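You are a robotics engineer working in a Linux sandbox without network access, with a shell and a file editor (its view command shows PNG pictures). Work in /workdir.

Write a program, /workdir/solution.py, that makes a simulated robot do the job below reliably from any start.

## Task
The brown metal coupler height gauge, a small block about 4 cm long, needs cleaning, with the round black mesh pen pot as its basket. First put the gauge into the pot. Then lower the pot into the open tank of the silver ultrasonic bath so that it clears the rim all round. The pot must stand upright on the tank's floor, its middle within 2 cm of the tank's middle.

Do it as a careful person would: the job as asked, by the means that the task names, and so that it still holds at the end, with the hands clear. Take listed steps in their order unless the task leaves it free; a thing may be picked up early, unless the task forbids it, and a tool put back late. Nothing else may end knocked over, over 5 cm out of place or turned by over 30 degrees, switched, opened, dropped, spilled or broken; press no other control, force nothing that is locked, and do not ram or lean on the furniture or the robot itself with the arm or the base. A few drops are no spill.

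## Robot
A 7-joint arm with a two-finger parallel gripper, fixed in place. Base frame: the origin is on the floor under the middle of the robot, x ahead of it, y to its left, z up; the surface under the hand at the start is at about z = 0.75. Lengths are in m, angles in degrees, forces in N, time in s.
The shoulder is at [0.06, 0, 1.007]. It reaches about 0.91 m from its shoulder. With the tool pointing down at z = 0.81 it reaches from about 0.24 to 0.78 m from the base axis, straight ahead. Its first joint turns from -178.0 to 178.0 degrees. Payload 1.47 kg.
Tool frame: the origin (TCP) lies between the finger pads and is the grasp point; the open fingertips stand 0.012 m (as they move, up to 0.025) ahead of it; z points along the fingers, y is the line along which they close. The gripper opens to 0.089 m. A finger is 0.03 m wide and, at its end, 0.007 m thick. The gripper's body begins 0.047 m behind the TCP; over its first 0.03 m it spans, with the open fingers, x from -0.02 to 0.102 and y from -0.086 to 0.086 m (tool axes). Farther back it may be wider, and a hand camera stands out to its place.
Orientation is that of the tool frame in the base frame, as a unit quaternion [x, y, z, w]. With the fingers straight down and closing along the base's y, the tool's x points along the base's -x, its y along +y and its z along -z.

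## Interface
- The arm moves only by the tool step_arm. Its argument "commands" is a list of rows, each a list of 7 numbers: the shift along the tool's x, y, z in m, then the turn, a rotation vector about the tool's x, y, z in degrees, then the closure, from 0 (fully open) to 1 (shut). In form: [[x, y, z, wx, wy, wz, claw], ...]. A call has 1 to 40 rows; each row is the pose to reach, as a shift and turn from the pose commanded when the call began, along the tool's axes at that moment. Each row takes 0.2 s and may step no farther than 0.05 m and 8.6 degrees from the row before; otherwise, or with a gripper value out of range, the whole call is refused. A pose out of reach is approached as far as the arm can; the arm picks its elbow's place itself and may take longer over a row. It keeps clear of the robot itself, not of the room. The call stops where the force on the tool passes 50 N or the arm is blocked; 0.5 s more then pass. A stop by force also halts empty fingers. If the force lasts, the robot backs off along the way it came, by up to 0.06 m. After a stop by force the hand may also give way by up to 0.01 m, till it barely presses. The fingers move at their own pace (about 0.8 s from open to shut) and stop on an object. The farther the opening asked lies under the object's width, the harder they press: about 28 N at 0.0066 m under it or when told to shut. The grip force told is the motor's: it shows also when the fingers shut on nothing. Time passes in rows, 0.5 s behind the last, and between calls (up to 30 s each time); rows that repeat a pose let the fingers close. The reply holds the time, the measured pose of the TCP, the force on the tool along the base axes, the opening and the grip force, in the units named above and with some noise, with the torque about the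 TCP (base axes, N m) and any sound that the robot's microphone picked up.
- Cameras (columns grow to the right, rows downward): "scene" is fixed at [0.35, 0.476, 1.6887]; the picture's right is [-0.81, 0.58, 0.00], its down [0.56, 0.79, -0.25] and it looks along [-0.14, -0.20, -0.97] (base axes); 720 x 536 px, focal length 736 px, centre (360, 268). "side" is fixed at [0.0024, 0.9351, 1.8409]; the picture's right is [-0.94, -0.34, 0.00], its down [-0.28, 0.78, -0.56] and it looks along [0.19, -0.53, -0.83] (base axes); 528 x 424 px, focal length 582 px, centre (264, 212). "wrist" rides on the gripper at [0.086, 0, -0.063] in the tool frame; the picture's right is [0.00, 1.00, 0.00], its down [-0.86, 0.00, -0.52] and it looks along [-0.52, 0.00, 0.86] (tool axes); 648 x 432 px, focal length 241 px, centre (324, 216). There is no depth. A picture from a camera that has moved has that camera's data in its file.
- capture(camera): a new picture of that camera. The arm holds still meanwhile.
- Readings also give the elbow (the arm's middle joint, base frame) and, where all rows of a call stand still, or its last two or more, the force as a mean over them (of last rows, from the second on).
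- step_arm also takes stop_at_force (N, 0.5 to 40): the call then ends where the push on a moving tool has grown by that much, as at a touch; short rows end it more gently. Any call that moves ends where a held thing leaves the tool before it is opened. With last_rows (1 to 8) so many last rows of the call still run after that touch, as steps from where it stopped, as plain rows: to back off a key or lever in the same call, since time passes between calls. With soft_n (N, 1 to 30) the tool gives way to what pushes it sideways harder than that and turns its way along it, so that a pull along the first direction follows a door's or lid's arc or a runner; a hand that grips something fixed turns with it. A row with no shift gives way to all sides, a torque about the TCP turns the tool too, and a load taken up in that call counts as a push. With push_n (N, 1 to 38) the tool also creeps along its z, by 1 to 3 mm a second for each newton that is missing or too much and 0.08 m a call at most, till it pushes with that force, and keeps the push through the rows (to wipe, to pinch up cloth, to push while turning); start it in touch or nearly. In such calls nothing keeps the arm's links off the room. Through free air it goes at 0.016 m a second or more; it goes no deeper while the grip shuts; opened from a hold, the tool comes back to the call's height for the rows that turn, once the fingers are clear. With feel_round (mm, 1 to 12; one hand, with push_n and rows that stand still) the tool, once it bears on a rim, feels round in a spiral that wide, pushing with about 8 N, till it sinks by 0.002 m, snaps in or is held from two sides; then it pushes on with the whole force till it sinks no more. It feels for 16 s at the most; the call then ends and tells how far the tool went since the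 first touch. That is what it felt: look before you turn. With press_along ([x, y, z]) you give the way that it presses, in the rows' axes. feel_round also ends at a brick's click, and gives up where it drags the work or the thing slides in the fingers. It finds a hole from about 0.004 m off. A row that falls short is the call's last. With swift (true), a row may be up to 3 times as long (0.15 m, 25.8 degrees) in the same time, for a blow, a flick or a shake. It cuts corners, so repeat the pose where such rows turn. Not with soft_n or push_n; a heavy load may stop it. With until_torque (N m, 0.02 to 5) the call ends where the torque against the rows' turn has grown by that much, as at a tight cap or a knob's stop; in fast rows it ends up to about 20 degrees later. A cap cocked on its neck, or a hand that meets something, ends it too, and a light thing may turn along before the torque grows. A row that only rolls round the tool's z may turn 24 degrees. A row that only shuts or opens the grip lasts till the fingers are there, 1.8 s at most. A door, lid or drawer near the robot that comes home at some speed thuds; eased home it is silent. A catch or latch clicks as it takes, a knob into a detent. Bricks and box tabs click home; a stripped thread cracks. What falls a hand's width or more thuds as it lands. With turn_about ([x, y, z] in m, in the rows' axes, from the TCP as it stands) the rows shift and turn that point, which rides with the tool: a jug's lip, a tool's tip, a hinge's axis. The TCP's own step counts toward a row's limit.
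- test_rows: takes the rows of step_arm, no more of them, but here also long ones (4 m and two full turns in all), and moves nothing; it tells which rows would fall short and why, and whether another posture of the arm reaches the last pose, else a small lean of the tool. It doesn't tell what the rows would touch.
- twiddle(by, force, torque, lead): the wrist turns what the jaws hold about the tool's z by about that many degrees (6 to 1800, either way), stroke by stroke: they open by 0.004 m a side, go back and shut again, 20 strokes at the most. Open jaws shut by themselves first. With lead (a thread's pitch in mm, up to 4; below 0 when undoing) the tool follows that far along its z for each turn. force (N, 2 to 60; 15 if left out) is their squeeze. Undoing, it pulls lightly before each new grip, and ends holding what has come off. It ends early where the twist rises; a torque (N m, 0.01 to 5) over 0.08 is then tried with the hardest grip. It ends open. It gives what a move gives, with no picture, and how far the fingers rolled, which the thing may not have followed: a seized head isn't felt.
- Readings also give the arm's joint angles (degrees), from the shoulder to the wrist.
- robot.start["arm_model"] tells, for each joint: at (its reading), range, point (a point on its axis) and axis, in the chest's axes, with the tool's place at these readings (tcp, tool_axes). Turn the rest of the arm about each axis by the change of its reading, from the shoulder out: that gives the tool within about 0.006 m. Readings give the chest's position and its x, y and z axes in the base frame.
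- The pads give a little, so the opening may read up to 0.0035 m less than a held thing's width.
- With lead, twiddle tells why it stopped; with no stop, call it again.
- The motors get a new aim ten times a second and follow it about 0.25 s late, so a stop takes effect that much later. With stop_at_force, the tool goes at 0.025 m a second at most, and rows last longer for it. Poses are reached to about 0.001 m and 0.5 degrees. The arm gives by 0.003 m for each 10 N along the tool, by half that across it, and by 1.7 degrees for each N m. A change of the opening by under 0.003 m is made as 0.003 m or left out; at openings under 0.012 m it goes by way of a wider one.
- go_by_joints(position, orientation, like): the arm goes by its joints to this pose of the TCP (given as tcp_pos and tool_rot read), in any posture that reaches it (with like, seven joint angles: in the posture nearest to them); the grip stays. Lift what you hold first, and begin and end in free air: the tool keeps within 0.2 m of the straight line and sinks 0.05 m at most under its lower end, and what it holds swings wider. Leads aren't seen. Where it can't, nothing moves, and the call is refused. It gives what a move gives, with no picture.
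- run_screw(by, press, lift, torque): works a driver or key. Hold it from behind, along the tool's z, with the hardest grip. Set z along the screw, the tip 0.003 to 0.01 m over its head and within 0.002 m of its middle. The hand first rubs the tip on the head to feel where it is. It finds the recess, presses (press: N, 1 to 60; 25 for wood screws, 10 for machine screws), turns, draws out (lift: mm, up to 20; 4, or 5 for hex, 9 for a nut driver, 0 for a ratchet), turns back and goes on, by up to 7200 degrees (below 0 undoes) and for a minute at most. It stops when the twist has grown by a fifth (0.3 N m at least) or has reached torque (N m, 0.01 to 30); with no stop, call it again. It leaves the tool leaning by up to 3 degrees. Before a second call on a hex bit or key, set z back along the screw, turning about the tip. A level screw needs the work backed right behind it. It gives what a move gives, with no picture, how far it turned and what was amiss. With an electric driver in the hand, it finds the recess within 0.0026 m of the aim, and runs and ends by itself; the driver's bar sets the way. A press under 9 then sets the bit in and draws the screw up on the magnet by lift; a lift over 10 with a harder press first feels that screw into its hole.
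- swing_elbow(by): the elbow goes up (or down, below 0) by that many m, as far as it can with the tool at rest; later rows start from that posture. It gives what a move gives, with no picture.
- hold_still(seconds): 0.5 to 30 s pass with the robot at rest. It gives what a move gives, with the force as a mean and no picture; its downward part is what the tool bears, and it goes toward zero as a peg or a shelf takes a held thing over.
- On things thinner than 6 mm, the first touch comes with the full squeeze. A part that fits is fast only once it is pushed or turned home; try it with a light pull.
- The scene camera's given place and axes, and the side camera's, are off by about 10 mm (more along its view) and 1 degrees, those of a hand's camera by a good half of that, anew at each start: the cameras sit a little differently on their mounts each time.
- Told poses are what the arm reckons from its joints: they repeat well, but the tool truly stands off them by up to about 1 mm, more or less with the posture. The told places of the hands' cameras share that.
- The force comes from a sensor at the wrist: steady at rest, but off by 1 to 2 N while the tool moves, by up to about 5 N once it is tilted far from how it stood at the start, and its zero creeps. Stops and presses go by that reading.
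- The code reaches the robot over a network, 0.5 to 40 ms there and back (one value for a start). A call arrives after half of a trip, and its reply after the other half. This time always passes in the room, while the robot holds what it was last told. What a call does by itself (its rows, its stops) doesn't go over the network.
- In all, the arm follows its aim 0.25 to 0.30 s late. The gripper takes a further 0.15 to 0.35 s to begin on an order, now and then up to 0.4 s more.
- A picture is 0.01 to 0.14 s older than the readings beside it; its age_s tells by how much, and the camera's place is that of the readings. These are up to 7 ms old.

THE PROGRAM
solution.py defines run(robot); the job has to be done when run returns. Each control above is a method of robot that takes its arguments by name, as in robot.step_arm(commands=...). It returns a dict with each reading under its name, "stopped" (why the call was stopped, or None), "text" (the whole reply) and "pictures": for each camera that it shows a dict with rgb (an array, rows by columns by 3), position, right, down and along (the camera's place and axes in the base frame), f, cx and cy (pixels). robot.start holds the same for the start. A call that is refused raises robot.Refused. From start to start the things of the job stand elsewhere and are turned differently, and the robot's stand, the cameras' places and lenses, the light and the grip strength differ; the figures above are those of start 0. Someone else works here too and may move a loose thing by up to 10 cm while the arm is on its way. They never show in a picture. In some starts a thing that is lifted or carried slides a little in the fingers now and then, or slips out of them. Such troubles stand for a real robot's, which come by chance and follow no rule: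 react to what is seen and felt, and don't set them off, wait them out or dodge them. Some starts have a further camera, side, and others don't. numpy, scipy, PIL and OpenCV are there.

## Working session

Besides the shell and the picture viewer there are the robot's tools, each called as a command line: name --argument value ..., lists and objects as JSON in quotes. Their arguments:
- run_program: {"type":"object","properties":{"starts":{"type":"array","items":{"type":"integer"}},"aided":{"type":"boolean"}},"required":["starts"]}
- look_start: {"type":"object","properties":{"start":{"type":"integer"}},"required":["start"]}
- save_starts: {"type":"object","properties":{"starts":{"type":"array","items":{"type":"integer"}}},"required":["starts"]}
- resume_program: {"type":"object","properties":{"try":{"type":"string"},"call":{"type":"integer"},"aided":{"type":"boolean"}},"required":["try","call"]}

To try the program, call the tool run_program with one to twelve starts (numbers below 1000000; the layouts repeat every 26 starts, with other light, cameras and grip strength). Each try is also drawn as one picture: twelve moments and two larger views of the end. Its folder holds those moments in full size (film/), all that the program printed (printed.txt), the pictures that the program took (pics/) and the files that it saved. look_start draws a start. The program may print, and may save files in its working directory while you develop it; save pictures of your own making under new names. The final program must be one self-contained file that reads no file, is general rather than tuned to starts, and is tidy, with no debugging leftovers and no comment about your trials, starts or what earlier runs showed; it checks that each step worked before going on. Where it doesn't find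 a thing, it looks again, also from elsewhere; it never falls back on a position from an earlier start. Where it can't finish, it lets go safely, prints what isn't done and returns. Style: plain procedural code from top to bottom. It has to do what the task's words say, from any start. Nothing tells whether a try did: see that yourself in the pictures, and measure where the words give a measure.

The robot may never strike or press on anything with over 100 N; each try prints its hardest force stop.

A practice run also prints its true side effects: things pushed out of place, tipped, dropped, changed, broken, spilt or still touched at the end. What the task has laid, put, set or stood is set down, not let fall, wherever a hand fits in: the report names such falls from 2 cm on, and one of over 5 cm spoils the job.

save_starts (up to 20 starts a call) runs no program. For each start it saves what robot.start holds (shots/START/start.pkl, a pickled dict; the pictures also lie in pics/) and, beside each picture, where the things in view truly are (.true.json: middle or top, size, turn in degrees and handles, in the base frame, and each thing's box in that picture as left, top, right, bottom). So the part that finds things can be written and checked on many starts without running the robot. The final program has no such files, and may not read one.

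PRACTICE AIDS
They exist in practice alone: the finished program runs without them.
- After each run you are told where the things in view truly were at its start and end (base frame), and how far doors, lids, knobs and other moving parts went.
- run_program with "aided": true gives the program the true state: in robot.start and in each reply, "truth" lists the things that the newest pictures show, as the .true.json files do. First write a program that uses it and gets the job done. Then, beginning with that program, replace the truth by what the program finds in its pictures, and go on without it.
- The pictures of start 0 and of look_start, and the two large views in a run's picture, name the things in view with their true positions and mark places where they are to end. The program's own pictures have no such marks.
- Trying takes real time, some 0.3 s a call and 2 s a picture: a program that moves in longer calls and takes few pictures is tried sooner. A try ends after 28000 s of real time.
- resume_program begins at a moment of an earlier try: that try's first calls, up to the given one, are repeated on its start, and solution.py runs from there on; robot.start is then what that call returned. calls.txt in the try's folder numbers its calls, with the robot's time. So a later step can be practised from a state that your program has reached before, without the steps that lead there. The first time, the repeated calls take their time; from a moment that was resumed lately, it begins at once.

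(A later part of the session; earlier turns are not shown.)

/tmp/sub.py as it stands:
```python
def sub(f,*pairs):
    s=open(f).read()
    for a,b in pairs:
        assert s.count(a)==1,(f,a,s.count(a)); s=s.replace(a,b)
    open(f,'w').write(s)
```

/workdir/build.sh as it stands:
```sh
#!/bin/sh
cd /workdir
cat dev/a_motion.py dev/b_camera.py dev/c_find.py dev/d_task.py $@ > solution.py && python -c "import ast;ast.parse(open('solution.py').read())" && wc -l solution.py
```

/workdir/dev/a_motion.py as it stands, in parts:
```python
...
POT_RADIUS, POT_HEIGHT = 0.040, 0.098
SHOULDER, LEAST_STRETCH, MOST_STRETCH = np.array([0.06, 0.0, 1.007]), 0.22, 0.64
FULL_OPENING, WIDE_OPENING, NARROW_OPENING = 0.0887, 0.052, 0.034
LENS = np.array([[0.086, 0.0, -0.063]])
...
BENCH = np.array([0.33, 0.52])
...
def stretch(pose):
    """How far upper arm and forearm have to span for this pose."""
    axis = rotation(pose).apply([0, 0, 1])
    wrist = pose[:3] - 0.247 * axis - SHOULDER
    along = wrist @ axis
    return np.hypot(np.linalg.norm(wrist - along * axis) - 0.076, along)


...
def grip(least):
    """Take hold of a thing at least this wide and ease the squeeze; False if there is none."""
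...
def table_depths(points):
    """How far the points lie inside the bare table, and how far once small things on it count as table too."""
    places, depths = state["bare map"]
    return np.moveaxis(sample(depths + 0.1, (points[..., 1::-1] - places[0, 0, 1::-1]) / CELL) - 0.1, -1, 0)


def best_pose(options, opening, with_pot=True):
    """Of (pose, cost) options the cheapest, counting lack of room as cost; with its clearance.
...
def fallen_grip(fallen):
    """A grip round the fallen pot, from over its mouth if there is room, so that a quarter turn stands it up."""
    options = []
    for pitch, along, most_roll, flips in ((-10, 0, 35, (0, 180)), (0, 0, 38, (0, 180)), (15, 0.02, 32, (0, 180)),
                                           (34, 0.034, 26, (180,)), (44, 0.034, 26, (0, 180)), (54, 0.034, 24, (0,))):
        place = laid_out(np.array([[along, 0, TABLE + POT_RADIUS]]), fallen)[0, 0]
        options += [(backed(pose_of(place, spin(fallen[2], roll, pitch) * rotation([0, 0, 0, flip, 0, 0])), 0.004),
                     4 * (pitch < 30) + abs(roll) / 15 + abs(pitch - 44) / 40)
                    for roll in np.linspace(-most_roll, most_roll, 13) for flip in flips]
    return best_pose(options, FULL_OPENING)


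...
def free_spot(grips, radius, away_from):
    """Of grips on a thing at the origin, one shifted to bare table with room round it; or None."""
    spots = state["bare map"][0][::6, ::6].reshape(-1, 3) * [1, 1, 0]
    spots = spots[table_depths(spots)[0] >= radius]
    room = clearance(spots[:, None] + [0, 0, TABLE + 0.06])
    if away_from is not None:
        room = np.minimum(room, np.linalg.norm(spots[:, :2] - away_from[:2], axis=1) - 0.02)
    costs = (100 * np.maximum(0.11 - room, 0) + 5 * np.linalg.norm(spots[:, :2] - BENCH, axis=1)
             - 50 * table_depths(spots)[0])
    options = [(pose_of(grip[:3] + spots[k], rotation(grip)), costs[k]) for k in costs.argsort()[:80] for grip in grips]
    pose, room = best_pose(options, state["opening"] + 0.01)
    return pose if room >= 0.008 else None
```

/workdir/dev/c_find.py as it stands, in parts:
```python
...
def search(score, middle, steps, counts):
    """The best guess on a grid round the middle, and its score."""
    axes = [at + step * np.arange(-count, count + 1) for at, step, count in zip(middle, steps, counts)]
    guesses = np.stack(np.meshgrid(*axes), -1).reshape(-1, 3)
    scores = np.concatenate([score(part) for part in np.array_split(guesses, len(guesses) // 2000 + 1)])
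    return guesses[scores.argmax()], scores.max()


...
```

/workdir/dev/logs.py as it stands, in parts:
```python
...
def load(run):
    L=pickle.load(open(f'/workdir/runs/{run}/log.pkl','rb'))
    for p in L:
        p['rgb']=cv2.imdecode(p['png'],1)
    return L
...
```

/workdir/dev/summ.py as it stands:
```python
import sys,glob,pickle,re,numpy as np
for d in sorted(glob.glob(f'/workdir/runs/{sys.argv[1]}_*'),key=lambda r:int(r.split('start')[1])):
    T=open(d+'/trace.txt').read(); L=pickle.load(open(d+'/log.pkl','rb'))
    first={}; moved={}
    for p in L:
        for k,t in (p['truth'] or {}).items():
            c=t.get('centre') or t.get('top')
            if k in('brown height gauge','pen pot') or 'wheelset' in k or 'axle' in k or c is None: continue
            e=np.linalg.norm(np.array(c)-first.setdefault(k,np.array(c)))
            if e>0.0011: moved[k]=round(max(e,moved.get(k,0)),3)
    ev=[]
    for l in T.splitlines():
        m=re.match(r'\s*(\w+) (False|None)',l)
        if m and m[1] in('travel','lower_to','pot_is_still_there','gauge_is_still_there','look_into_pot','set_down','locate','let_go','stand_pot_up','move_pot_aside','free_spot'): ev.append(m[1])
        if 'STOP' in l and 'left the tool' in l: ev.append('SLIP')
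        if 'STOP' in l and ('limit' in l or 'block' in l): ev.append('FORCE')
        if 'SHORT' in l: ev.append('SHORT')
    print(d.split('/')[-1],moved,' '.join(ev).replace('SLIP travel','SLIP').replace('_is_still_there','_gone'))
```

run_program --starts '[74,75,76,77,78,79,80,81]' --aided true

```text
start 74: the program ran to its end; ended at 98 s after 46 calls; force stops 0; side effects: none; picture: runs/041_start74/film.png
truly, at the start (base frame, m): brown height gauge middle [0.373, 0.657, 0.756], turned 64.0 degrees; pen pot middle [0.284, 0.553, 0.799], turned -147.0 degrees; bath top [0.472, 0.417, 0.81], turned -84.0 degrees; ultrasonic bath middle [0.472, 0.417, 0.84], turned -84.0 degrees; ultrasonic bath power button middle [0.393, 0.313, 0.776], slid to -0.0 (shut 0.0, open 0.002); ultrasonic bath timer knob middle [0.38, 0.373, 0.782], turned to 0.0 degrees (shut 0.0, open 270.0)
truly, at the end (base frame, m): brown height gauge middle [0.465, 0.405, 0.82], turned 38.0 degrees; pen pot middle [0.473, 0.418, 0.859], turned -151.0 degrees; bath top [0.472, 0.417, 0.81], turned -84.0 degrees; ultrasonic bath middle [0.472, 0.417, 0.84], turned -84.0 degrees; ultrasonic bath timer knob middle [0.38, 0.373, 0.782], turned to 0.0 degrees (shut 0.0, open 270.0); ultrasonic bath power button middle [0.393, 0.313, 0.776], slid to -0.0 (shut 0.0, open 0.002); ultrasonic bath plug middle [0.627, 0.59, 0.86], turned -90.0 degrees; ultrasonic bath cord middle [0.593, 0.565, 0.774]; wash bottle middle [0.479, 0.655, 0.855], turned 180.0 degrees; throttle plug middle [0.627, 0.7, 0.86], turned -90.0 degrees; flat wagon middle [0.16, 0.42, 0.772], turned -90.0 degrees; goods van middle [0.16, 0.57, 0.787], turned -90.0 degrees
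truly, parts that move: ultrasonic bath power button slides from 0 (shut) to 2 (open) mm: -0 at the start, -0 to -0 on the way, -0 at the end; ultrasonic bath timer knob turns from 0 (shut) to 270 (open) degrees: 0 at the start, 0 to 0 on the way, 0 at the end; label printer power button slides from 0 (shut) to 2 (open) mm: -0 at the start, -0 to -0 on the way, -0 at the end; throttle power key slides from 0 (shut) to 2 (open) mm: -0 at the start, -0 to -0 on the way, -0 at the end; direction slider slides from 0 (shut) to 18 (open) mm: 18 at the start, 18 to 18 on the way, 18 at the end; speed knob turns from 0 (shut) to 270 (open) degrees: 0 at the start, 0 to 0 on the way, 0 at the end
slip at [0.283, 0.552, 0.9, -130.098, -0.304, 0.111] ['put_gauge_in_pot']
Done: the gauge is in the pot, and the pot stands in the middle of the tank.

start 75: the program ran to its end; ended at 229 s after 108 calls; force stops 0; side effects: none; picture: runs/041_start75/film.png
truly, at the start (base frame, m): brown height gauge middle [0.319, 0.559, 0.756], turned -104.0 degrees; pen pot middle [0.25, 0.47, 0.799], turned 69.0 degrees; bath top [0.447, 0.465, 0.81], turned -90.0 degrees; goods van middle [0.16, 0.57, 0.787], turned -90.0 degrees; flat wagon middle [0.16, 0.42, 0.772], turned -90.0 degrees; ultrasonic bath timer knob middle [0.351, 0.431, 0.782], turned to 0.0 degrees (shut 0.0, open 270.0); ultrasonic bath middle [0.447, 0.465, 0.84], turned -90.0 degrees; wheelset middle [0.094, 0.524, 0.768], turned -102.0 degrees; wheelset middle [0.084, 0.465, 0.768], turned -59.0 degrees; wheelset middle [0.086, 0.542, 0.768], turned -86.0 degrees; ultrasonic bath power button middle [0.357, 0.37, 0.776], slid to -0.0 (shut 0.0, open 0.002); wash bottle middle [0.479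, 0.655, 0.855], turned 180.0 degrees; direction slider middle [0.101, 0.76, 0.815], slid to 0.018 (shut 0.0, open 0.018); throttle power key middle [0.141, 0.77, 0.81], slid to -0.0 (shut 0.0, open 0.002)
truly, at the end (base frame, m): brown height gauge middle [0.44, 0.447, 0.82], turned -17.0 degrees; pen pot middle [0.447, 0.463, 0.859], turned 74.0 degrees; bath top [0.447, 0.465, 0.81], turned -90.0 degrees; ultrasonic bath middle [0.447, 0.465, 0.84], turned -90.0 degrees; ultrasonic bath timer knob middle [0.351, 0.431, 0.782], turned to 0.0 degrees (shut 0.0, open 270.0); ultrasonic bath power button middle [0.357, 0.37, 0.776], slid to -0.0 (shut 0.0, open 0.002); ultrasonic bath plug middle [0.627, 0.59, 0.86], turned -90.0 degrees; wash bottle middle [0.479, 0.655, 0.855], turned 180.0 degrees; ultrasonic bath cord middle [0.589, 0.584, 0.774]; flat wagon middle [0.16, 0.42, 0.772], turned -90.0 degrees; goods van middle [0.16, 0.57, 0.787], turned -90.0 degrees; throttle cord middle [0.425, 0.741, 0.761]
truly, parts that move: ultrasonic bath timer knob turns from 0 (shut) to 270 (open) degrees: 0 at the start, 0 to 0 on the way, 0 at the end; ultrasonic bath power button slides from 0 (shut) to 2 (open) mm: -0 at the start, -0 to -0 on the way, -0 at the end; direction slider slides from 0 (shut) to 18 (open) mm: 18 at the start, 18 to 18 on the way, 18 at the end; throttle power key slides from 0 (shut) to 2 (open) mm: -0 at the start, -0 to -0 on the way, -0 at the end; label printer power button slides from 0 (shut) to 2 (open) mm: -0 at the start, -0 to -0 on the way, -0 at the end; speed knob turns from 0 (shut) to 270 (open) degrees: 0 at the start, 0 to 0 on the way, 0 at the end
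slip at [0.252, 0.474, 0.892, -229.438, 1.387, -1.648] ['put_gauge_in_pot']
Done: the gauge is in the pot, and the pot stands in the middle of the tank.

start 76: the program ran to its end; ended at 106 s after 49 calls; force stops 0; side effects: none; picture: runs/041_start76/film.png
truly, at the start (base frame, m): brown height gauge middle [0.344, 0.626, 0.756], turned -30.0 degrees; pen pot middle [0.342, 0.51, 0.799], turned -18.0 degrees; bath top [0.497, 0.515, 0.81], turned -90.0 degrees; ultrasonic bath middle [0.497, 0.515, 0.84], turned -90.0 degrees; ultrasonic bath power button middle [0.407, 0.42, 0.776], slid to -0.0 (shut 0.0, open 0.002); ultrasonic bath timer knob middle [0.401, 0.481, 0.782], turned to 0.0 degrees (shut 0.0, open 270.0); flat wagon middle [0.21, 0.47, 0.772], turned -90.0 degrees; goods van middle [0.21, 0.62, 0.787], turned -90.0 degrees; wheelset middle [0.134, 0.515, 0.768], turned -59.0 degrees; wheelset middle [0.144, 0.574, 0.768], turned -102.0 degrees; wash bottle middle [0.529, 0.705, 0.855], turned 180.0 degrees
truly, at the end (base frame, m): brown height gauge middle [0.488, 0.516, 0.82], turned 4.0 degrees; pen pot middle [0.496, 0.516, 0.859], turned -18.0 degrees; bath top [0.497, 0.515, 0.81], turned -90.0 degrees; ultrasonic bath middle [0.497, 0.515, 0.84], turned -90.0 degrees; ultrasonic bath timer knob middle [0.401, 0.481, 0.782], turned to 0.0 degrees (shut 0.0, open 270.0); ultrasonic bath power button middle [0.407, 0.42, 0.776], slid to -0.0 (shut 0.0, open 0.002); ultrasonic bath plug middle [0.677, 0.64, 0.86], turned -90.0 degrees; wash bottle middle [0.529, 0.705, 0.855], turned 180.0 degrees; ultrasonic bath cord middle [0.639, 0.634, 0.774]; throttle plug middle [0.677, 0.75, 0.86], turned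 -90.0 degrees; flat wagon middle [0.21, 0.47, 0.772], turned -90.0 degrees; goods van middle [0.21, 0.62, 0.787], turned -90.0 degrees; throttle cord middle [0.475, 0.791, 0.761]
truly, parts that move: ultrasonic bath power button slides from 0 (shut) to 2 (open) mm: -0 at the start, -0 to -0 on the way, -0 at the end; ultrasonic bath timer knob turns from 0 (shut) to 270 (open) degrees: 0 at the start, 0 to 0 on the way, 0 at the end; throttle power key slides from 0 (shut) to 2 (open) mm: -0 at the start, -0 to -0 on the way, -0 at the end; direction slider slides from 0 (shut) to 18 (open) mm: 18 at the start, 18 to 18 on the way, 18 at the end; label printer power button slides from 0 (shut) to 2 (open) mm: -0 at the start, -0 to -0 on the way, -0 at the end
Done: the gauge is in the pot, and the pot stands in the middle of the tank.

start 77: the program ran to its end; ended at 165 s after 79 calls; force stops 0; side effects: none; picture: runs/041_start77/film.png
truly, at the start (base frame, m): brown height gauge middle [0.333, 0.58, 0.756], turned -155.0 degrees; pen pot middle [0.304, 0.367, 0.799], turned -163.0 degrees; bath top [0.497, 0.465, 0.81], turned -90.0 degrees; ultrasonic bath power button middle [0.407, 0.37, 0.776], slid to -0.0 (shut 0.0, open 0.002); ultrasonic bath timer knob middle [0.401, 0.431, 0.782], turned to 0.0 degrees (shut 0.0, open 270.0); ultrasonic bath middle [0.497, 0.465, 0.84], turned -90.0 degrees
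truly, at the end (base frame, m): brown height gauge middle [0.501, 0.469, 0.82], turned -170.0 degrees; pen pot middle [0.495, 0.466, 0.859], turned -165.0 degrees; bath top [0.497, 0.465, 0.81], turned -90.0 degrees; ultrasonic bath middle [0.497, 0.465, 0.84], turned -90.0 degrees; ultrasonic bath timer knob middle [0.401, 0.431, 0.782], turned to 0.0 degrees (shut 0.0, open 270.0); ultrasonic bath power button middle [0.407, 0.37, 0.776], slid to -0.0 (shut 0.0, open 0.002); ultrasonic bath plug middle [0.677, 0.59, 0.86], turned -90.0 degrees; wash bottle middle [0.529, 0.655, 0.855], turned 180.0 degrees; ultrasonic bath cord middle [0.639, 0.584, 0.774]; throttle plug middle [0.677, 0.7, 0.86], turned -90.0 degrees; flat wagon middle [0.21, 0.42, 0.772], turned -90.0 degrees; goods van middle [0.21, 0.57, 0.787], turned -90.0 degrees; throttle cord middle [0.475, 0.741, 0.761]
truly, parts that move: ultrasonic bath power button slides from 0 (shut) to 2 (open) mm: -0 at the start, -0 to -0 on the way, -0 at the end; ultrasonic bath timer knob turns from 0 (shut) to 270 (open) degrees: 0 at the start, 0 to 0 on the way, 0 at the end; throttle power key slides from 0 (shut) to 2 (open) mm: -0 at the start, -0 to -0 on the way, -0 at the end; direction slider slides from 0 (shut) to 18 (open) mm: 18 at the start, 18 to 18 on the way, 18 at the end; label printer power button slides from 0 (shut) to 2 (open) mm: -0 at the start, -0 to -0 on the way, -0 at the end; speed knob turns from 0 (shut) to 270 (open) degrees: 0 at the start, 0 to 0 on the way, 0 at the end
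slip at [0.334, 0.583, 0.846, 22.957, -0.181, 0.314] ['put_gauge_in_pot']
Done: the gauge is in the pot, and the pot stands in the middle of the tank.

start 78: the program ran to its end; ended at 105 s after 50 calls; force stops 0; side effects: none; picture: runs/041_start78/film.png
truly, at the start (base frame, m): brown height gauge middle [0.241, 0.53, 0.756], turned 62.0 degrees; pen pot middle [0.22, 0.393, 0.799], turned -4.0 degrees; bath top [0.395, 0.358, 0.81], turned -84.0 degrees; ultrasonic bath power button middle [0.316, 0.254, 0.776], slid to -0.0 (shut 0.0, open 0.002); ultrasonic bath middle [0.395, 0.358, 0.84], turned -84.0 degrees; ultrasonic bath timer knob middle [0.303, 0.314, 0.782], turned to 0.0 degrees (shut 0.0, open 270.0)
truly, at the end (base frame, m): brown height gauge middle [0.394, 0.363, 0.82], turned 69.0 degrees; pen pot middle [0.395, 0.359, 0.859], turned -4.0 degrees; bath top [0.395, 0.358, 0.81], turned -84.0 degrees; ultrasonic bath middle [0.395, 0.358, 0.84], turned -84.0 degrees; ultrasonic bath timer knob middle [0.303, 0.314, 0.782], turned to 0.0 degrees (shut 0.0, open 270.0); ultrasonic bath plug middle [0.577, 0.54, 0.86], turned -90.0 degrees; ultrasonic bath cord middle [0.525, 0.507, 0.779]; wash bottle middle [0.429, 0.605, 0.855], turned 180.0 degrees; flat wagon middle [0.11, 0.37, 0.772], turned -90.0 degrees; throttle plug middle [0.577, 0.65, 0.86], turned -90.0 degrees; goods van middle [0.11, 0.52, 0.787], turned -90.0 degrees
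truly, parts that move: ultrasonic bath power button slides from 0 (shut) to 2 (open) mm: -0 at the start, -0 to -0 on the way, -0 at the end; ultrasonic bath timer knob turns from 0 (shut) to 270 (open) degrees: 0 at the start, 0 to 0 on the way, 0 at the end; label printer power button slides from 0 (shut) to 2 (open) mm: -0 at the start, -0 to -0 on the way, -0 at the end; throttle power key slides from 0 (shut) to 2 (open) mm: -0 at the start, -0 to -0 on the way, -0 at the end; direction slider slides from 0 (shut) to 18 (open) mm: 18 at the start, 18 to 18 on the way, 18 at the end; open wagon axle turns from 0 (shut) to 360 (open) degrees: -0 at the start, -0 to -0 on the way, -0 at the end; goods van axle turns from 0 (shut) to 360 (open) degrees: -0 at the start, -0 to -0 on the way, -0 at the end; goods van axle turns from 0 (shut) to 360 (open) degrees: -0 at the start, -0 to -0 on the way, -0 at the end
Done: the gauge is in the pot, and the pot stands in the middle of the tank.

start 79: the program ran to its end; ended at 487 s after 215 calls; force stops 0; side effects: none; picture: runs/041_start79/film.png
truly, at the start (base frame, m): brown height gauge middle [0.308, 0.388, 0.756], turned -48.0 degrees; pen pot middle [0.26, 0.53, 0.799], turned -57.0 degrees; bath top [0.447, 0.465, 0.81], turned -90.0 degrees; wheelset middle [0.084, 0.465, 0.768], turned -59.0 degrees; wheelset middle [0.094, 0.524, 0.768], turned -102.0 degrees; wheelset middle [0.086, 0.542, 0.768], turned -86.0 degrees; goods van middle [0.16, 0.57, 0.787], turned -90.0 degrees; flat wagon middle [0.16, 0.42, 0.772], turned -90.0 degrees; open wagon middle [0.01, 0.68, 0.785], turned -90.0 degrees; track rubber middle [-0.13, 0.46, 0.76], turned -75.0 degrees; direction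 slider middle [0.101, 0.76, 0.815], slid to 0.018 (shut 0.0, open 0.018); throttle power key middle [0.141, 0.77, 0.81], slid to -0.0 (shut 0.0, open 0.002)
truly, at the end (base frame, m): brown height gauge middle [0.461, 0.446, 0.82], turned -129.0 degrees; pen pot middle [0.447, 0.464, 0.859], turned -127.0 degrees; bath top [0.447, 0.465, 0.81], turned -90.0 degrees; ultrasonic bath middle [0.447, 0.465, 0.84], turned -90.0 degrees; ultrasonic bath timer knob middle [0.351, 0.431, 0.782], turned to 0.0 degrees (shut 0.0, open 270.0); ultrasonic bath power button middle [0.357, 0.37, 0.776], slid to -0.0 (shut 0.0, open 0.002); ultrasonic bath plug middle [0.627, 0.59, 0.86], turned -90.0 degrees; wash bottle middle [0.479, 0.655, 0.855], turned 180.0 degrees; ultrasonic bath cord middle [0.589, 0.584, 0.774]; flat wagon middle [0.16, 0.42, 0.772], turned -90.0 degrees; goods van middle [0.16, 0.57, 0.787], turned -90.0 degrees; throttle cord middle [0.425, 0.741, 0.761]
truly, parts that move: direction slider slides from 0 (shut) to 18 (open) mm: 18 at the start, 18 to 18 on the way, 18 at the end; throttle power key slides from 0 (shut) to 2 (open) mm: -0 at the start, -0 to -0 on the way, -0 at the end; ultrasonic bath timer knob turns from 0 (shut) to 270 (open) degrees: 0 at the start, 0 to 0 on the way, 0 at the end; ultrasonic bath power button slides from 0 (shut) to 2 (open) mm: -0 at the start, -0 to -0 on the way, -0 at the end; label printer power button slides from 0 (shut) to 2 (open) mm: -0 at the start, -0 to -0 on the way, -0 at the end; speed knob turns from 0 (shut) to 270 (open) degrees: 0 at the start, 0 to 0 on the way, 0 at the end; flat wagon axle turns from 0 (shut) to 360 (open) degrees: -0 at the start, -0 to -0 on the way, -0 at the end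; flat wagon axle turns from 0 (shut) to 360 (open) degrees: -0 at the start, -0 to -0 on the way, -0 at the end
slip at [0.261, 0.53, 0.959, -0.115, 0.115, 0.344] ['lower_pot_into_tank']
slip at [0.271, 0.664, 0.899, -0.115, 0.115, -0.0] ['lower_pot_into_tank']
Done: the gauge is in the pot, and the pot stands in the middle of the tank.

start 80: the program ran to its end; ended at 99 s after 48 calls; force stops 0; side effects: none; picture: runs/041_start80/film.png
truly, at the start (base frame, m): brown height gauge middle [0.302, 0.607, 0.756], turned 83.0 degrees; pen pot middle [0.279, 0.409, 0.799], turned 18.0 degrees; bath top [0.447, 0.465, 0.81], turned -90.0 degrees; ultrasonic bath middle [0.447, 0.465, 0.84], turned -90.0 degrees; ultrasonic bath power button middle [0.357, 0.37, 0.776], slid to -0.0 (shut 0.0, open 0.002); ultrasonic bath timer knob middle [0.351, 0.431, 0.782], turned to 0.0 degrees (shut 0.0, open 270.0); flat wagon middle [0.16, 0.42, 0.772], turned -90.0 degrees; goods van middle [0.16, 0.57, 0.787], turned -90.0 degrees; wheelset middle [0.084, 0.465, 0.768], turned -59.0 degrees; wash bottle middle [0.479, 0.655, 0.855], turned 180.0 degrees
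truly, at the end (base frame, m): brown height gauge middle [0.449, 0.472, 0.82], turned 97.0 degrees; pen pot middle [0.446, 0.464, 0.859], turned 18.0 degrees; bath top [0.447, 0.465, 0.81], turned -90.0 degrees; ultrasonic bath middle [0.447, 0.465, 0.84], turned -90.0 degrees; ultrasonic bath timer knob middle [0.351, 0.431, 0.782], turned to 0.0 degrees (shut 0.0, open 270.0); ultrasonic bath power button middle [0.357, 0.37, 0.776], slid to -0.0 (shut 0.0, open 0.002); ultrasonic bath plug middle [0.627, 0.59, 0.86], turned -90.0 degrees; wash bottle middle [0.479, 0.655, 0.855], turned 180.0 degrees; ultrasonic bath cord middle [0.589, 0.584, 0.774]; throttle plug middle [0.627, 0.7, 0.86], turned -90.0 degrees; flat wagon middle [0.16, 0.42, 0.772], turned -90.0 degrees; goods van middle [0.16, 0.57, 0.787], turned -90.0 degrees; throttle cord middle [0.425, 0.741, 0.761]
truly, parts that move: ultrasonic bath power button slides from 0 (shut) to 2 (open) mm: -0 at the start, -0 to -0 on the way, -0 at the end; ultrasonic bath timer knob turns from 0 (shut) to 270 (open) degrees: 0 at the start, 0 to 0 on the way, 0 at the end; label printer power button slides from 0 (shut) to 2 (open) mm: -0 at the start, -0 to -0 on the way, -0 at the end; throttle power key slides from 0 (shut) to 2 (open) mm: -0 at the start, -0 to -0 on the way, -0 at the end; direction slider slides from 0 (shut) to 18 (open) mm: 18 at the start, 18 to 18 on the way, 18 at the end
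Done: the gauge is in the pot, and the pot stands in the middle of the tank.

start 81: the program ran to its end; ended at 102 s after 49 calls; force stops 0; side effects: none; picture: runs/041_start81/film.png
truly, at the start (base frame, m): brown height gauge middle [0.318, 0.625, 0.756], turned -78.0 degrees; pen pot middle [0.319, 0.437, 0.799], turned -141.0 degrees; bath top [0.497, 0.515, 0.81], turned -90.0 degrees; ultrasonic bath power button middle [0.407, 0.42, 0.776], slid to -0.0 (shut 0.0, open 0.002); ultrasonic bath middle [0.497, 0.515, 0.84], turned -90.0 degrees; ultrasonic bath timer knob middle [0.401, 0.481, 0.782], turned to 0.0 degrees (shut 0.0, open 270.0); flat wagon middle [0.21, 0.47, 0.772], turned -90.0 degrees
truly, at the end (base frame, m): brown height gauge middle [0.497, 0.515, 0.82], turned -80.0 degrees; pen pot middle [0.498, 0.514, 0.859], turned -140.0 degrees; bath top [0.497, 0.515, 0.81], turned -90.0 degrees; ultrasonic bath middle [0.497, 0.515, 0.84], turned -90.0 degrees; ultrasonic bath timer knob middle [0.401, 0.481, 0.782], turned to 0.0 degrees (shut 0.0, open 270.0); ultrasonic bath power button middle [0.407, 0.42, 0.776], slid to -0.0 (shut 0.0, open 0.002); ultrasonic bath plug middle [0.677, 0.64, 0.86], turned -90.0 degrees; wash bottle middle [0.529, 0.705, 0.855], turned 180.0 degrees; ultrasonic bath cord middle [0.639, 0.634, 0.774]; throttle plug middle [0.677, 0.75, 0.86], turned -90.0 degrees; flat wagon middle [0.21, 0.47, 0.772], turned -90.0 degrees; goods van middle [0.21, 0.62, 0.787], turned -90.0 degrees; throttle cord middle [0.475, 0.791, 0.761]
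truly, parts that move: ultrasonic bath power button slides from 0 (shut) to 2 (open) mm: -0 at the start, -0 to -0 on the way, -0 at the end; ultrasonic bath timer knob turns from 0 (shut) to 270 (open) degrees: 0 at the start, 0 to 0 on the way, 0 at the end; throttle power key slides from 0 (shut) to 2 (open) mm: -0 at the start, -0 to -0 on the way, -0 at the end; direction slider slides from 0 (shut) to 18 (open) mm: 18 at the start, 18 to 18 on the way, 18 at the end; label printer power button slides from 0 (shut) to 2 (open) mm: -0 at the start, -0 to -0 on the way, -0 at the end
Done: the gauge is in the pot, and the pot stands in the middle of the tank.
```

```bash
cd /workdir && python dev/summ.py 041; python dev/summ.py 040; grep "fallen_grip\|SHORT\|free_spot\|refine" runs/040_start70/trace.txt | cut -c1-175; grep "truth\|STOP\|_grip\|free_spot" runs/041_start75/trace.txt | cut -c1-150
```

```text
041_start74 {} SLIP
041_start75 {} SLIP move_pot_aside
041_start76 {} 
041_start77 {} SLIP
041_start78 {} 
041_start79 {} SLIP stand_pot_up stand_pot_up stand_pot_up SLIP
041_start80 {} 
041_start81 {} 
040_start70 {} stand_pot_up stand_pot_up stand_pot_up look_into_pot SLIP set_down stand_pot_up look_into_pot SLIP set_down stand_pot_up look_into_pot stand_pot_up SHORT lower_to stand_pot_up SLIP set_down stand_pot_up stand_pot_up SHORT lower_to stand_pot_up SHORT SHORT lower_to stand_pot_up SHORT SHORT SLIP set_down stand_pot_up SHORT SHORT SHORT travel set_down stand_pot_up SHORT SHORT lower_to stand_pot_up SHORT SLIP set_down stand_pot_up SLIP set_down stand_pot_up
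  refine_fallen_pot None | t475 [0.055, 0.719, 0.888, -150.189, 12.629, 7.525] 0.0346 F 0.0 j [93, 2, -16, 70] 
  refine_fallen_pot None | t515 [0.055, 0.718, 0.887, -150.078, 13.168, 7.681] 0.0346 F 0.2 j [94, 1, -16, 70] 
  refine_fallen_pot None | t556 [0.057, 0.715, 0.886, -150.331, 13.048, 7.258] 0.0346 F 0.0 j [94, 0, -15, 70] 
  refine_fallen_pot [0.221, 0.352, 260.0] | t633 [0.157, 0.337, 0.887, -165.162, 14.368, 3.61] 0.0346 F 0.0 j [90, -10, -25, 84] 
  fallen_grip ([0.218, 0.331, 0.794, -100.0, 2.605, 14.772],0.022) | t633 [0.157, 0.337, 0.887, -165.162, 14.368, 3.61] 0.0346 F 0.0 j [90, -10, -25, 84] 
  free_spot [0.233, 0.533, 0.794, -93.25, 0.85, 14.976] | t650 [0.218, 0.33, 0.794, -99.901, 2.41, 14.637] 0.0783 F 11.2 j [128, -72, -21, -4] 
  refine_fallen_pot [0.22, 0.346, 260.0] | t734 [0.156, 0.333, 0.887, -164.933, 14.086, 3.95] 0.0338 F 0.0 j [89, -9, -25, 83] 
  fallen_grip ([0.217, 0.325, 0.794, -100.0, 2.605, 14.772],0.021) | t734 [0.156, 0.333, 0.887, -164.933, 14.086, 3.95] 0.0338 F 0.0 j [89, -9, -25, 83] 
  free_spot [0.233, 0.533, 0.794, -93.25, 0.85, 14.976] | t752 [0.216, 0.326, 0.794, -100.063, 2.694, 14.85] 0.0771 F 11.2 j [123, -67, -20, -4] 
  refine_fallen_pot [0.222, 0.348, 262.0] | t832 [0.157, 0.332, 0.888, -164.933, 14.342, 3.751] 0.0338 F 0.1 j [69, 12, -14, 74] 
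  fallen_grip ([0.219, 0.327, 0.794, -98.0, 2.088, 14.854],0.021) | t832 [0.157, 0.332, 0.888, -164.933, 14.342, 3.751] 0.0338 F 0.1 j [69, 12, -14, 74] 
  free_spot [0.233, 0.545, 0.794, -93.0, 0.785, 14.979] | t849 [0.218, 0.328, 0.794, -98.096, 2.178, 14.67] 0.0783 F 11.7 j [105, -42, 6, -26] 
  refine_fallen_pot [0.231, 0.566, -92.0] | t902 [0.165, 0.546, 0.887, -164.589, 14.325, 3.793] 0.0338 F 0.1 j [69, 16, -25, 84] 
  fallen_grip ([0.23, 0.53, 0.793, -90.249, 4.98, 43.888],0.009) | t902 [0.165, 0.546, 0.887, -164.589, 14.325, 3.793] 0.0338 F 0.1 j [69, 16, -25, 84] 
   SHORT row 1 (row 1: joint 1 at its end (1 is at the shoulder); short by 0.006 m and 0.0 degrees)
  refine_fallen_pot [0.232, 0.567, -94.0] | t954 [0.167, 0.548, 0.887, -165.162, 14.21, 3.937] 0.0334 F 0.1 j [69, 16, -25, 84] 
  fallen_grip ([0.229, 0.531, 0.793, -92.249, 6.509, 43.687],0.015) | t954 [0.167, 0.548, 0.887, -165.162, 14.21, 3.937] 0.0334 F 0.1 j [69, 16, -25, 84] 
  free_spot [0.233, 0.511, 0.836, -75.667, 11.388, -44.568] | t974 [0.229, 0.531, 0.793, -92.274, 6.684, 43.736] 0.0775 F 11.3 j [109, -35, 135, -134] 
  refine_fallen_pot [0.237, 0.571, -94.0] | t1018 [0.173, 0.55, 0.887, -164.933, 14.372, 3.524] 0.0338 F 0.1 j [69, 15, -25, 84] 
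  fallen_grip ([0.237, 0.571, 0.794, -94.0, 0.0, 0.0],0.022) | t1018 [0.173, 0.55, 0.887, -164.933, 14.372, 3.524] 0.0338 F 0.1 j [69, 15, -25, 84] 
  free_spot [0.234, 0.484, 0.794, -93.0, 0.0, 0.0] | t1036 [0.237, 0.571, 0.794, -93.888, -0.095, -0.402] 0.079 F 11.3 j [55, 22, -17, -3] 
  refine_fallen_pot [0.233, 0.485, -94.0] | t1085 [0.169, 0.467, 0.886, -165.047, 14.603, 3.539] 0.0338 F 0.1 j [55, 27, -24, 83] 
  fallen_grip ([0.23, 0.448, 0.793, -92.249, 6.509, 43.687],0.020) | t1085 [0.169, 0.467, 0.886, -165.047, 14.603, 3.539] 0.0338 F 0.1 j [55, 27, -24, 83] 
   SHORT row 22 (row 22: joint 1 at its end (1 is at the shoulder); short by 0.004 m and 0.0 degrees)
   SHORT row 8 (row 8: joint 1, 7 at its end (1 is at the shoulder); short by 0.003 m and 4.0 degrees)
  refine_fallen_pot [0.233, 0.485, -94.0] | t1146 [0.168, 0.468, 0.888, -165.162, 14.225, 3.823] 0.0346 F 0.1 j [59, 22, -22, 82] 
  fallen_grip ([0.23, 0.449, 0.793, -270.493, 9.95, 43.551],0.016) | t1146 [0.168, 0.468, 0.888, -165.162, 14.225, 3.823] 0.0346 F 0.1 j [59, 22, -22, 82] 
   SHORT row 16 (row 16: joint 1 at its end (1 is at the shoulder); short by 0.004 m and 0.0 degrees)
   SHORT row 5 (row 5: joint 1 at its end (1 is at the shoulder); short by 0.001 m and 6.0 degrees)
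  refine_fallen_pot [0.233, 0.485, -94.0] | t1213 [0.169, 0.467, 0.886, -165.047, 14.46, 3.752] 0.0338 F 0.1 j [69, 13, -22, 82] 
  fallen_grip ([0.23, 0.448, 0.793, -92.249, 6.509, 43.687],0.020) | t1213 [0.169, 0.467, 0.886, -165.047, 14.46, 3.752] 0.0338 F 0.1 j [69, 13, -22, 82] 
   SHORT row 23 (row 23: joint 1 at its end (1 is at the shoulder); short by 0.005 m and 0.0 degrees)
  free_spot [0.222, 0.475, 0.836, -95.667, -4.542, -45.775] | t1232 [0.231, 0.444, 0.796, -92.01, 6.33, 43.655] 0.0783 F 11.6 j [175, -93, 48, -118] 
   SHORT row 7 (row 7: joint 1, 7 at its end (1 is at the shoulder); short by 0.004 m and 6.0 degrees)
  refine_fallen_pot [0.233, 0.483, -94.0] | t1278 [0.168, 0.463, 0.887, -164.704, 14.315, 3.893] 0.0338 F 0.0 j [55, 27, -22, 82] 
  fallen_grip ([0.23, 0.446, 0.793, -92.249, 6.509, 43.687],0.021) | t1278 [0.168, 0.463, 0.887, -164.704, 14.315, 3.893] 0.0338 F 0.0 j [55, 27, -22, 82] 
   SHORT row 23 (row 23: joint 1 at its end (1 is at the shoulder); short by 0.004 m and 0.0 degrees)
  free_spot [0.222, 0.475, 0.836, -95.667, -4.542, -45.775] | t1296 [0.23, 0.444, 0.794, -92.099, 6.037, 43.84] 0.0775 F 11.1 j [175, -92, 48, -122] 
   SHORT row 11 (row 11: joint 1 at its end (1 is at the shoulder); short by 0.002 m and 6.0 degrees)
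   SHORT row 7 (row 7: joint 1, 7 at its end (1 is at the shoulder); short by 0.003 m and 6.0 degrees)
  refine_fallen_pot [0.233, 0.486, 266.0] | t1354 [0.168, 0.467, 0.887, -165.162, 14.323, 3.952] 0.0346 F 0.0 j [55, 27, -23, 83] 
  fallen_grip ([0.23, 0.45, 0.793, -92.249, 6.509, 43.687],0.018) | t1354 [0.168, 0.467, 0.887, -165.162, 14.323, 3.952] 0.0346 F 0.0 j [55, 27, -23, 83] 
   SHORT row 22 (row 22: joint 1 at its end (1 is at the shoulder); short by 0.004 m and 0.0 degrees)
   SHORT row 8 (row 8: joint 1, 7 at its end (1 is at the shoulder); short by 0.004 m and 4.0 degrees)
  refine_fallen_pot [0.233, 0.486, -94.0] | t1413 [0.168, 0.467, 0.887, -164.933, 14.455, 3.766] 0.0334 F 0.0 j [59, 23, -22, 82] 
  fallen_grip ([0.233, 0.486, 0.794, -94.0, 0.0, 0.0],0.021) | t1413 [0.168, 0.467, 0.887, -164.933, 14.455, 3.766] 0.0334 F 0.0 j [59, 23, -22, 82] 
  free_spot [0.222, 0.484, 0.794, -93.25, 0.0, 0.0] | t1431 [0.234, 0.486, 0.794, -94.296, 0.0, 0.0] 0.0779 F 11.2 j [58, 13, -8, -10] 
  refine_fallen_pot [0.243, 0.457, -88.0] | t1471 [0.178, 0.439, 0.887, -165.391, 14.462, 3.824] 0.0338 F 0.0 j [67, 12, -20, 80] 
  fallen_grip ([0.244, 0.421, 0.793, -82.729, 8.77, 44.647],0.014) | t1471 [0.178, 0.439, 0.887, -165.391, 14.462, 3.824] 0.0338 F 0.0 j [67, 12, -20, 80] 
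  free_spot [0.234, 0.487, 0.836, -87.0, 2.407, -45.937] | t1490 [0.244, 0.421, 0.793, -82.875, 8.811, 44.665] 0.0794 F 11.6 j [175, -108, 30, -91] 
      truth g [0.319, 0.559, 0.756] -104.0 0 p [0.25, 0.47, 0.799] 0
  narrow_grip ([0.313, 0.56, 0.784, -121.5, 17.931, 10.123],-0.004) | t30 [0.184, 0.451, 0.945, -164.933, 14.229, 3.737] 0.0337 F 0.2 j [75, 5, -17, 7
  fetching_grip ([0.307, 0.569, 0.778, -219.5, 42.439, -34.984],0.008) | t30 [0.184, 0.451, 0.945, -164.933, 14.229, 3.737] 0.0337 F 0.2 j [75, 5, -17
      truth g [0.319, 0.559, 0.756] -104.0 0 p [0.25, 0.47, 0.799] 0
      truth g [0.319, 0.559, 0.756] -104.0 0 p [0.25, 0.47, 0.799] 0
   STOP stopped in row 19: the held thing left the tool; the commanded pose is now the measured one [0.252, 0.474, 0.892, -229.438, 1.387, -1.648] [0.
      truth g [0.294, 0.513, 0.757] -7.0 125 p [0.241, 0.452, 0.799] 0
      truth g [0.294, 0.513, 0.757] -7.0 125 p [0.241, 0.452, 0.799] 0
  narrow_grip ([0.291, 0.517, 0.782, 8.0, -4.55, -10.738],-0.001) | t88 [0.27, 0.441, 1.1, -169.788, 0.01, -0.114] 0.034 F 0.0 j [61, 4, 0, 54] 
  fetching_grip ([0.285, 0.504, 0.774, -122.0, 0.0, 0.0],0.001) | t88 [0.27, 0.441, 1.1, -169.788, 0.01, -0.114] 0.034 F 0.0 j [61, 4, 0, 54] 
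      pot_grip ([0.241, 0.451, 0.827, 0.25, 0.0, 0.0],0.033) | t88 [0.27, 0.441, 1.1, -169.788, 0.01, -0.114] 0.034 F 0.0 j [61, 4, 0, 54] 
      truth g [0.294, 0.513, 0.757] -7.0 125 p [0.241, 0.452, 0.799] 0
    free_spot [0.258, 0.652, 0.827, 0.25, 0.0, 0.0] | t115 [0.24, 0.45, 0.827, 0.229, 0.114, 0.115] 0.0799 F 14.3 j [56, 13, -5, -108] 
   STOP stopped in row 19: the force on the tool changed by as much as was asked; the commanded pose now lie [0.258, 0.652, 0.829, 0.229, -0.344, -0.1
      truth g [0.294, 0.513, 0.757] -7.0 125 p [0.258, 0.652, 0.799] 0
  narrow_grip ([0.29, 0.513, 0.781, -3.5, 5.989, -0.366],0.020) | t157 [0.193, 0.632, 0.944, -164.688, 14.78, 3.959] 0.034 F 0.1 j [81, 3, -17, 75] 
      truth g [0.294, 0.513, 0.757] -7.0 125 p [0.258, 0.652, 0.799] 0
      truth g [0.294, 0.513, 0.757] -7.0 125 p [0.258, 0.652, 0.799] 0
      truth g [0.257, 0.654, 0.866] 0.0 105 p [0.258, 0.652, 0.799] 0
      truth g [0.25, 0.637, 0.76] -23.0 180 p [0.258, 0.652, 0.799] 0
    pot_grip ([0.258, 0.651, 0.827, 0.25, 0.0, 0.0],0.031) | t194 [0.315, 0.619, 0.945, -29.699, -12.889, 7.461] 0.0187 F 0.1 j [49, 24, -2, -83] 
      truth g [0.25, 0.637, 0.76] -23.0 180 p [0.258, 0.652, 0.799] 0
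      truth g [0.441, 0.449, 0.98] -17.0 180 p [0.447, 0.465, 1.019] 0
   STOP stopped in row 11: the force on the tool changed by as much as was asked; the commanded pose now lie [0.446, 0.463, 0.89, 0.344, 0.228, 0.23] 
      truth g [0.44, 0.447, 0.82] -17.0 180 p [0.447, 0.463, 0.859] 0
```

View /workdir/runs/041_start79/film.png

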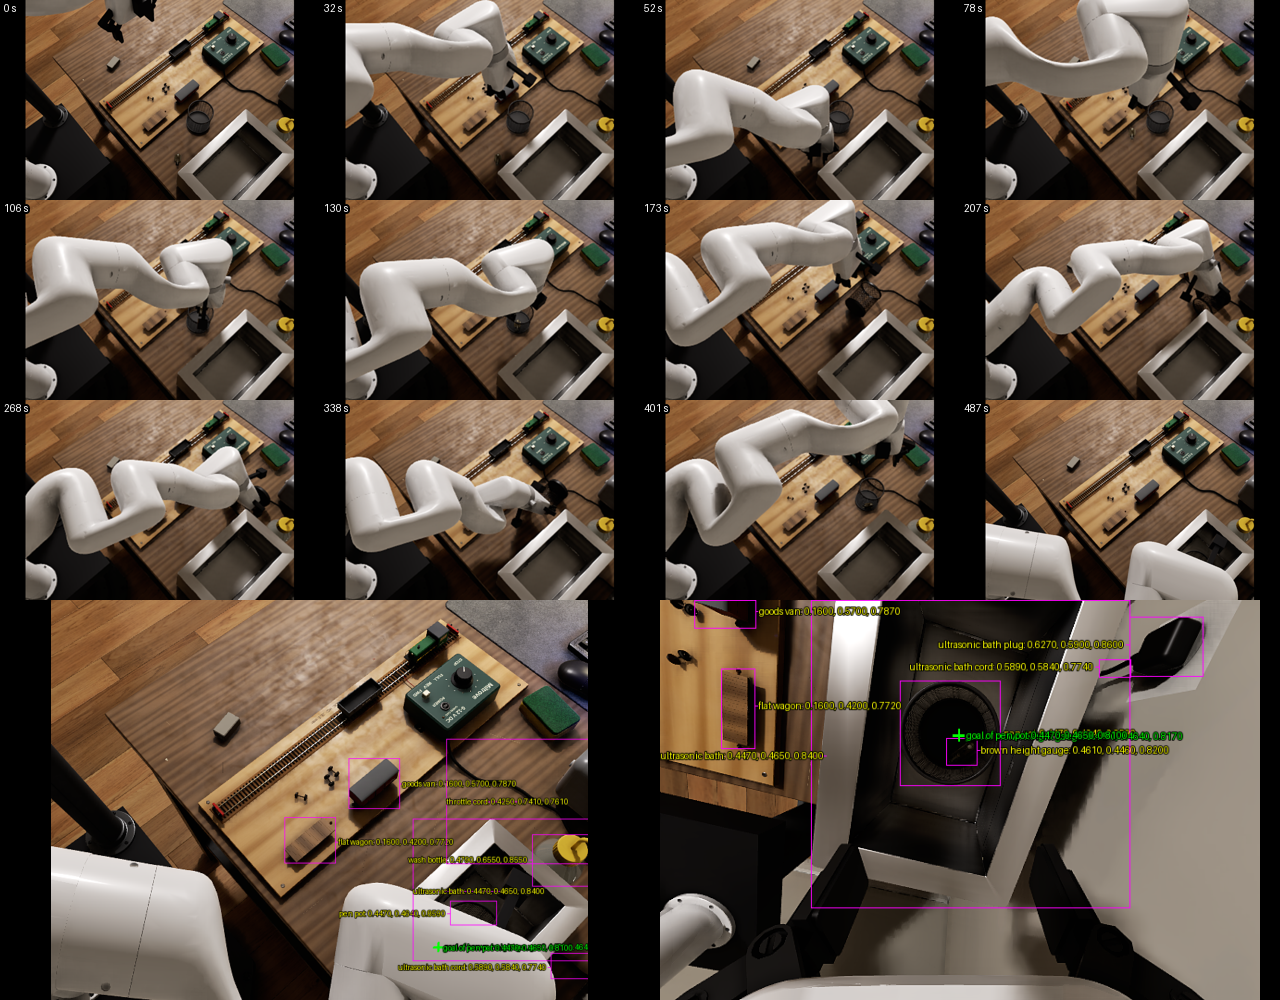

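```bash
cd /workdir && python - <<'EOF'
import glob,re,numpy as np
R=[]
for f in sorted(glob.glob('runs/0[2-4]*/trace.txt')):
    for l in open(f):
        m=re.search(r'^\s*(grip|set_down|travel|lower_to) .*\| t(\d+) (\[.*?\]) (\S+) F .* j (\[.*?\])',l)
        if m:
            p=np.array(eval(m[3])); j=eval(m[5]); b=np.degrees(np.arctan2(p[1],p[0]-0.06)); out=p[4]*np.cos(np.radians(b))+p[5]*np.sin(np.radians(b))
            if m[1]=='grip' and (out>22 or abs(j[1])>45) and float(m[4])>0.004: R.append((round(out),round(np.hypot(p[1],p[0]-0.06),2),round(np.hypot(p[4],p[5])),j,f[5:16],m[4]))
for r in sorted(R,key=lambda r:(r[0],r[1])): print(*r)
EOF
python - <<'EOF'
import pickle,glob
s=pickle.load(open(sorted(glob.glob('/workdir/shots/*/start.pkl'))[0],'rb')); print(s['arm_model'])
EOF
```

```text
0 0.41 0 [111, -50, 4, -119] 040_start70 0.0787
0 0.42 0 [118, -61, 12, -133] 026_start51 0.0784
0 0.53 0 [26, 49, -21, -95] 023_start43 0.0104
3 0.49 7 [21, 51, -34, -86] 030_start71 0.0792
14 0.37 15 [135, -79, -26, -2] 039_start70 0.0783
14 0.37 15 [126, -67, -13, -9] 039_start70 0.0771
14 0.37 15 [128, -72, -21, -4] 040_start70 0.0783
15 0.36 15 [123, -67, -20, -4] 040_start70 0.0771
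31 0.5 34 [69, 1, 100, 63] 021_start34 0.0784
32 0.48 33 [176, -87, 112, -138] 040_start70 0.0771
33 0.61 34 [58, 21, 47, 111] 023_start49 0.0805
33 0.69 34 [62, 10, 34, 124] 030_start73 0.0796
34 0.6 35 [53, 23, 40, 113] 028_start59 0.0787
35 0.55 35 [100, -23, 110, 63] 039_start70 0.0802
35 0.63 35 [60, 12, 6, 149] 023_start49 0.0799
36 0.66 36 [71, 1, 5, 152] 041_start79 0.0796
39 0.56 44 [108, -48, 115, -117] 028_start55 0.0784
41 0.45 44 [176, -112, 16, -56] 030_start70 0.0794
41 0.45 44 [175, -111, 18, -58] 038_start70 0.079
43 0.48 44 [175, -93, 48, -118] 040_start70 0.0783
43 0.48 44 [175, -92, 48, -122] 040_start70 0.0775
44 0.46 46 [175, -108, 30, -91] 040_start70 0.0794
44 0.56 44 [109, -35, 135, -134] 040_start70 0.0775
46 0.61 46 [108, -34, 140, -140] 039_start70 0.0802
48 0.61 48 [50, 19, -152, 115] 039_start70 0.0806
54 0.63 55 [60, 6, -149, 156] 026_start51 0.0109
55 0.66 55 [111, -60, -28, 73] 026_start29 0.0102
{'at': [63.8, -19.56, 0.31, 121.14, 0.1, 78.4, -115.95], 'range': [[-175.0, 175.0], [-116.0, 118.0], [-175.0, 175.0], [-3.0, 181.0], [-175.0, 175.0], [-95.0, 178.0], [-175.0, 175.0]], 'point': [[0.06, 0.0, 0.0], [0.06, 0.0, 0.0], [0.0167, -0.088, 0.2761], [0.0383, -0.0435, 0.2937], [0.1917, 0.2723, 0.3008], [0.1917, 0.2723, 0.3008], [0.2249, 0.3407, 0.2039]], 'axis': [[0.0, 0.0, 1.0], [-0.8973, 0.4415, 0.0], [-0.1478, -0.3004, 0.9423], [-0.8995, 0.4369, -0.0018], [0.4283, 0.881, -0.2007], [-0.8994, 0.4372, -0.0001], [0.0002, 0.0003, -1.0]], 'slides': [False, False, False, False, False, False, False], 'tcp': [0.225, 0.3407, 0.0541], 'tool_axes': [[-1.0, -0.0004, -0.0002], [-0.0004, 1.0, 0.0003], [0.0002, 0.0003, -1.0]]}
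```

```bash
cd /workdir && cat > /tmp/e1.py <<'EOF'
exec(open('/tmp/sub.py').read())
sub('dev/a_motion.py',('''    costs = (100 * np.maximum(0.11 - room, 0) + 5 * np.linalg.norm(spots[:, :2] - BENCH, axis=1)
             - 50 * table_depths(spots)[0])
''','''    distance = np.linalg.norm(spots[:, :2] - SHOULDER[:2], axis=1)
    costs = 100 * np.maximum(0.11 - room, 0) + 15 * np.abs(distance - EASY_REACH) - 50 * table_depths(spots)[0]
'''),
('SHOULDER, LEAST_STRETCH, MOST_STRETCH = np.array([0.06, 0.0, 1.007]), 0.22, 0.64\n','SHOULDER = np.array([0.06, 0.0, 1.007])\nLEAST_STRETCH, MOST_STRETCH, EASY_REACH = 0.22, 0.64, 0.62\n'),
('''    """A grip round the fallen pot, from over its mouth if there is room, so that a quarter turn stands it up."""
''','''    """A grip round the fallen pot, from over its mouth if there is room, so that a quarter turn stands it up.
    A tightly folded arm swings its elbow far out, so that counts against a grip."""
'''),
('''    return best_pose(options, FULL_OPENING)
''','''    return best_pose([(pose, cost + 200 * max(0.33 - stretch(pose), 0)) for pose, cost in options], FULL_OPENING)
'''))
EOF
python /tmp/e1.py; ./build.sh dev/trace.py
```

```text
1077 solution.py
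```

resume_program --try "030_start70" --call 223 --aided true

```text
start 70: the program ran to its end; ended at 855 s after 188 calls; force stops 0; side effects: none; picture: runs/042_start70/film.png
truly, at the start (base frame, m): brown height gauge middle [0.221, 0.6, 0.756], turned 64.0 degrees; pen pot middle [0.245, 0.51, 0.799], turned 162.0 degrees; bath top [0.426, 0.421, 0.81], turned -93.0 degrees; wheelset middle [0.034, 0.465, 0.768], turned -59.0 degrees; wheelset middle [0.044, 0.524, 0.768], turned -102.0 degrees; wheelset middle [0.036, 0.542, 0.768], turned -86.0 degrees; flat wagon middle [0.11, 0.42, 0.772], turned -90.0 degrees; goods van middle [0.11, 0.57, 0.787], turned -90.0 degrees; track rubber middle [-0.18, 0.46, 0.76], turned -75.0 degrees; open wagon middle [-0.04, 0.68, 0.785], turned -90.0 degrees
truly, at the end (base frame, m): brown height gauge middle [0.253, 0.505, 0.772], turned 34.0 degrees; pen pot middle [0.237, 0.53, 0.799], turned -160.0 degrees; bath top [0.426, 0.421, 0.81], turned -93.0 degrees; goods van middle [0.11, 0.57, 0.787], turned -90.0 degrees; flat wagon middle [0.11, 0.42, 0.772], turned -90.0 degrees; wheelset middle [0.034, 0.465, 0.768], turned -59.0 degrees; wheelset middle [0.044, 0.524, 0.768], turned -102.0 degrees; wheelset middle [0.036, 0.542, 0.768], turned -86.0 degrees; ultrasonic bath timer knob middle [0.328, 0.393, 0.782], turned to 0.0 degrees (shut 0.0, open 270.0); ultrasonic bath middle [0.426, 0.421, 0.84], turned -93.0 degrees; ultrasonic bath power button middle [0.33, 0.332, 0.776], slid to -0.0 (shut 0.0, open 0.002); direction slider middle [0.051, 0.76, 0.815], slid to 0.018 (shut 0.0, open 0.018); open wagon middle [-0.04, 0.68, 0.785], turned -90.0 degrees; throttle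 power key middle [0.091, 0.77, 0.81], slid to -0.0 (shut 0.0, open 0.002); wash bottle middle [0.429, 0.655, 0.855], turned 180.0 degrees
truly, parts that move: ultrasonic bath timer knob turns from 0 (shut) to 270 (open) degrees: 0 at the start, 0 to 0 on the way, 0 at the end; ultrasonic bath power button slides from 0 (shut) to 2 (open) mm: -0 at the start, -0 to -0 on the way, -0 at the end; label printer power button slides from 0 (shut) to 2 (open) mm: -0 at the start, -0 to -0 on the way, -0 at the end; throttle power key slides from 0 (shut) to 2 (open) mm: -0 at the start, -0 to -0 on the way, -0 at the end; direction slider slides from 0 (shut) to 18 (open) mm: 18 at the start, 18 to 18 on the way, 18 at the end; speed knob turns from 0 (shut) to 270 (open) degrees: 0 at the start, 0 to 0 on the way, 0 at the end
Not done: the gauge is not in the pot, and the loaded pot does not stand in the middle of the tank; the gauge was not found.
```

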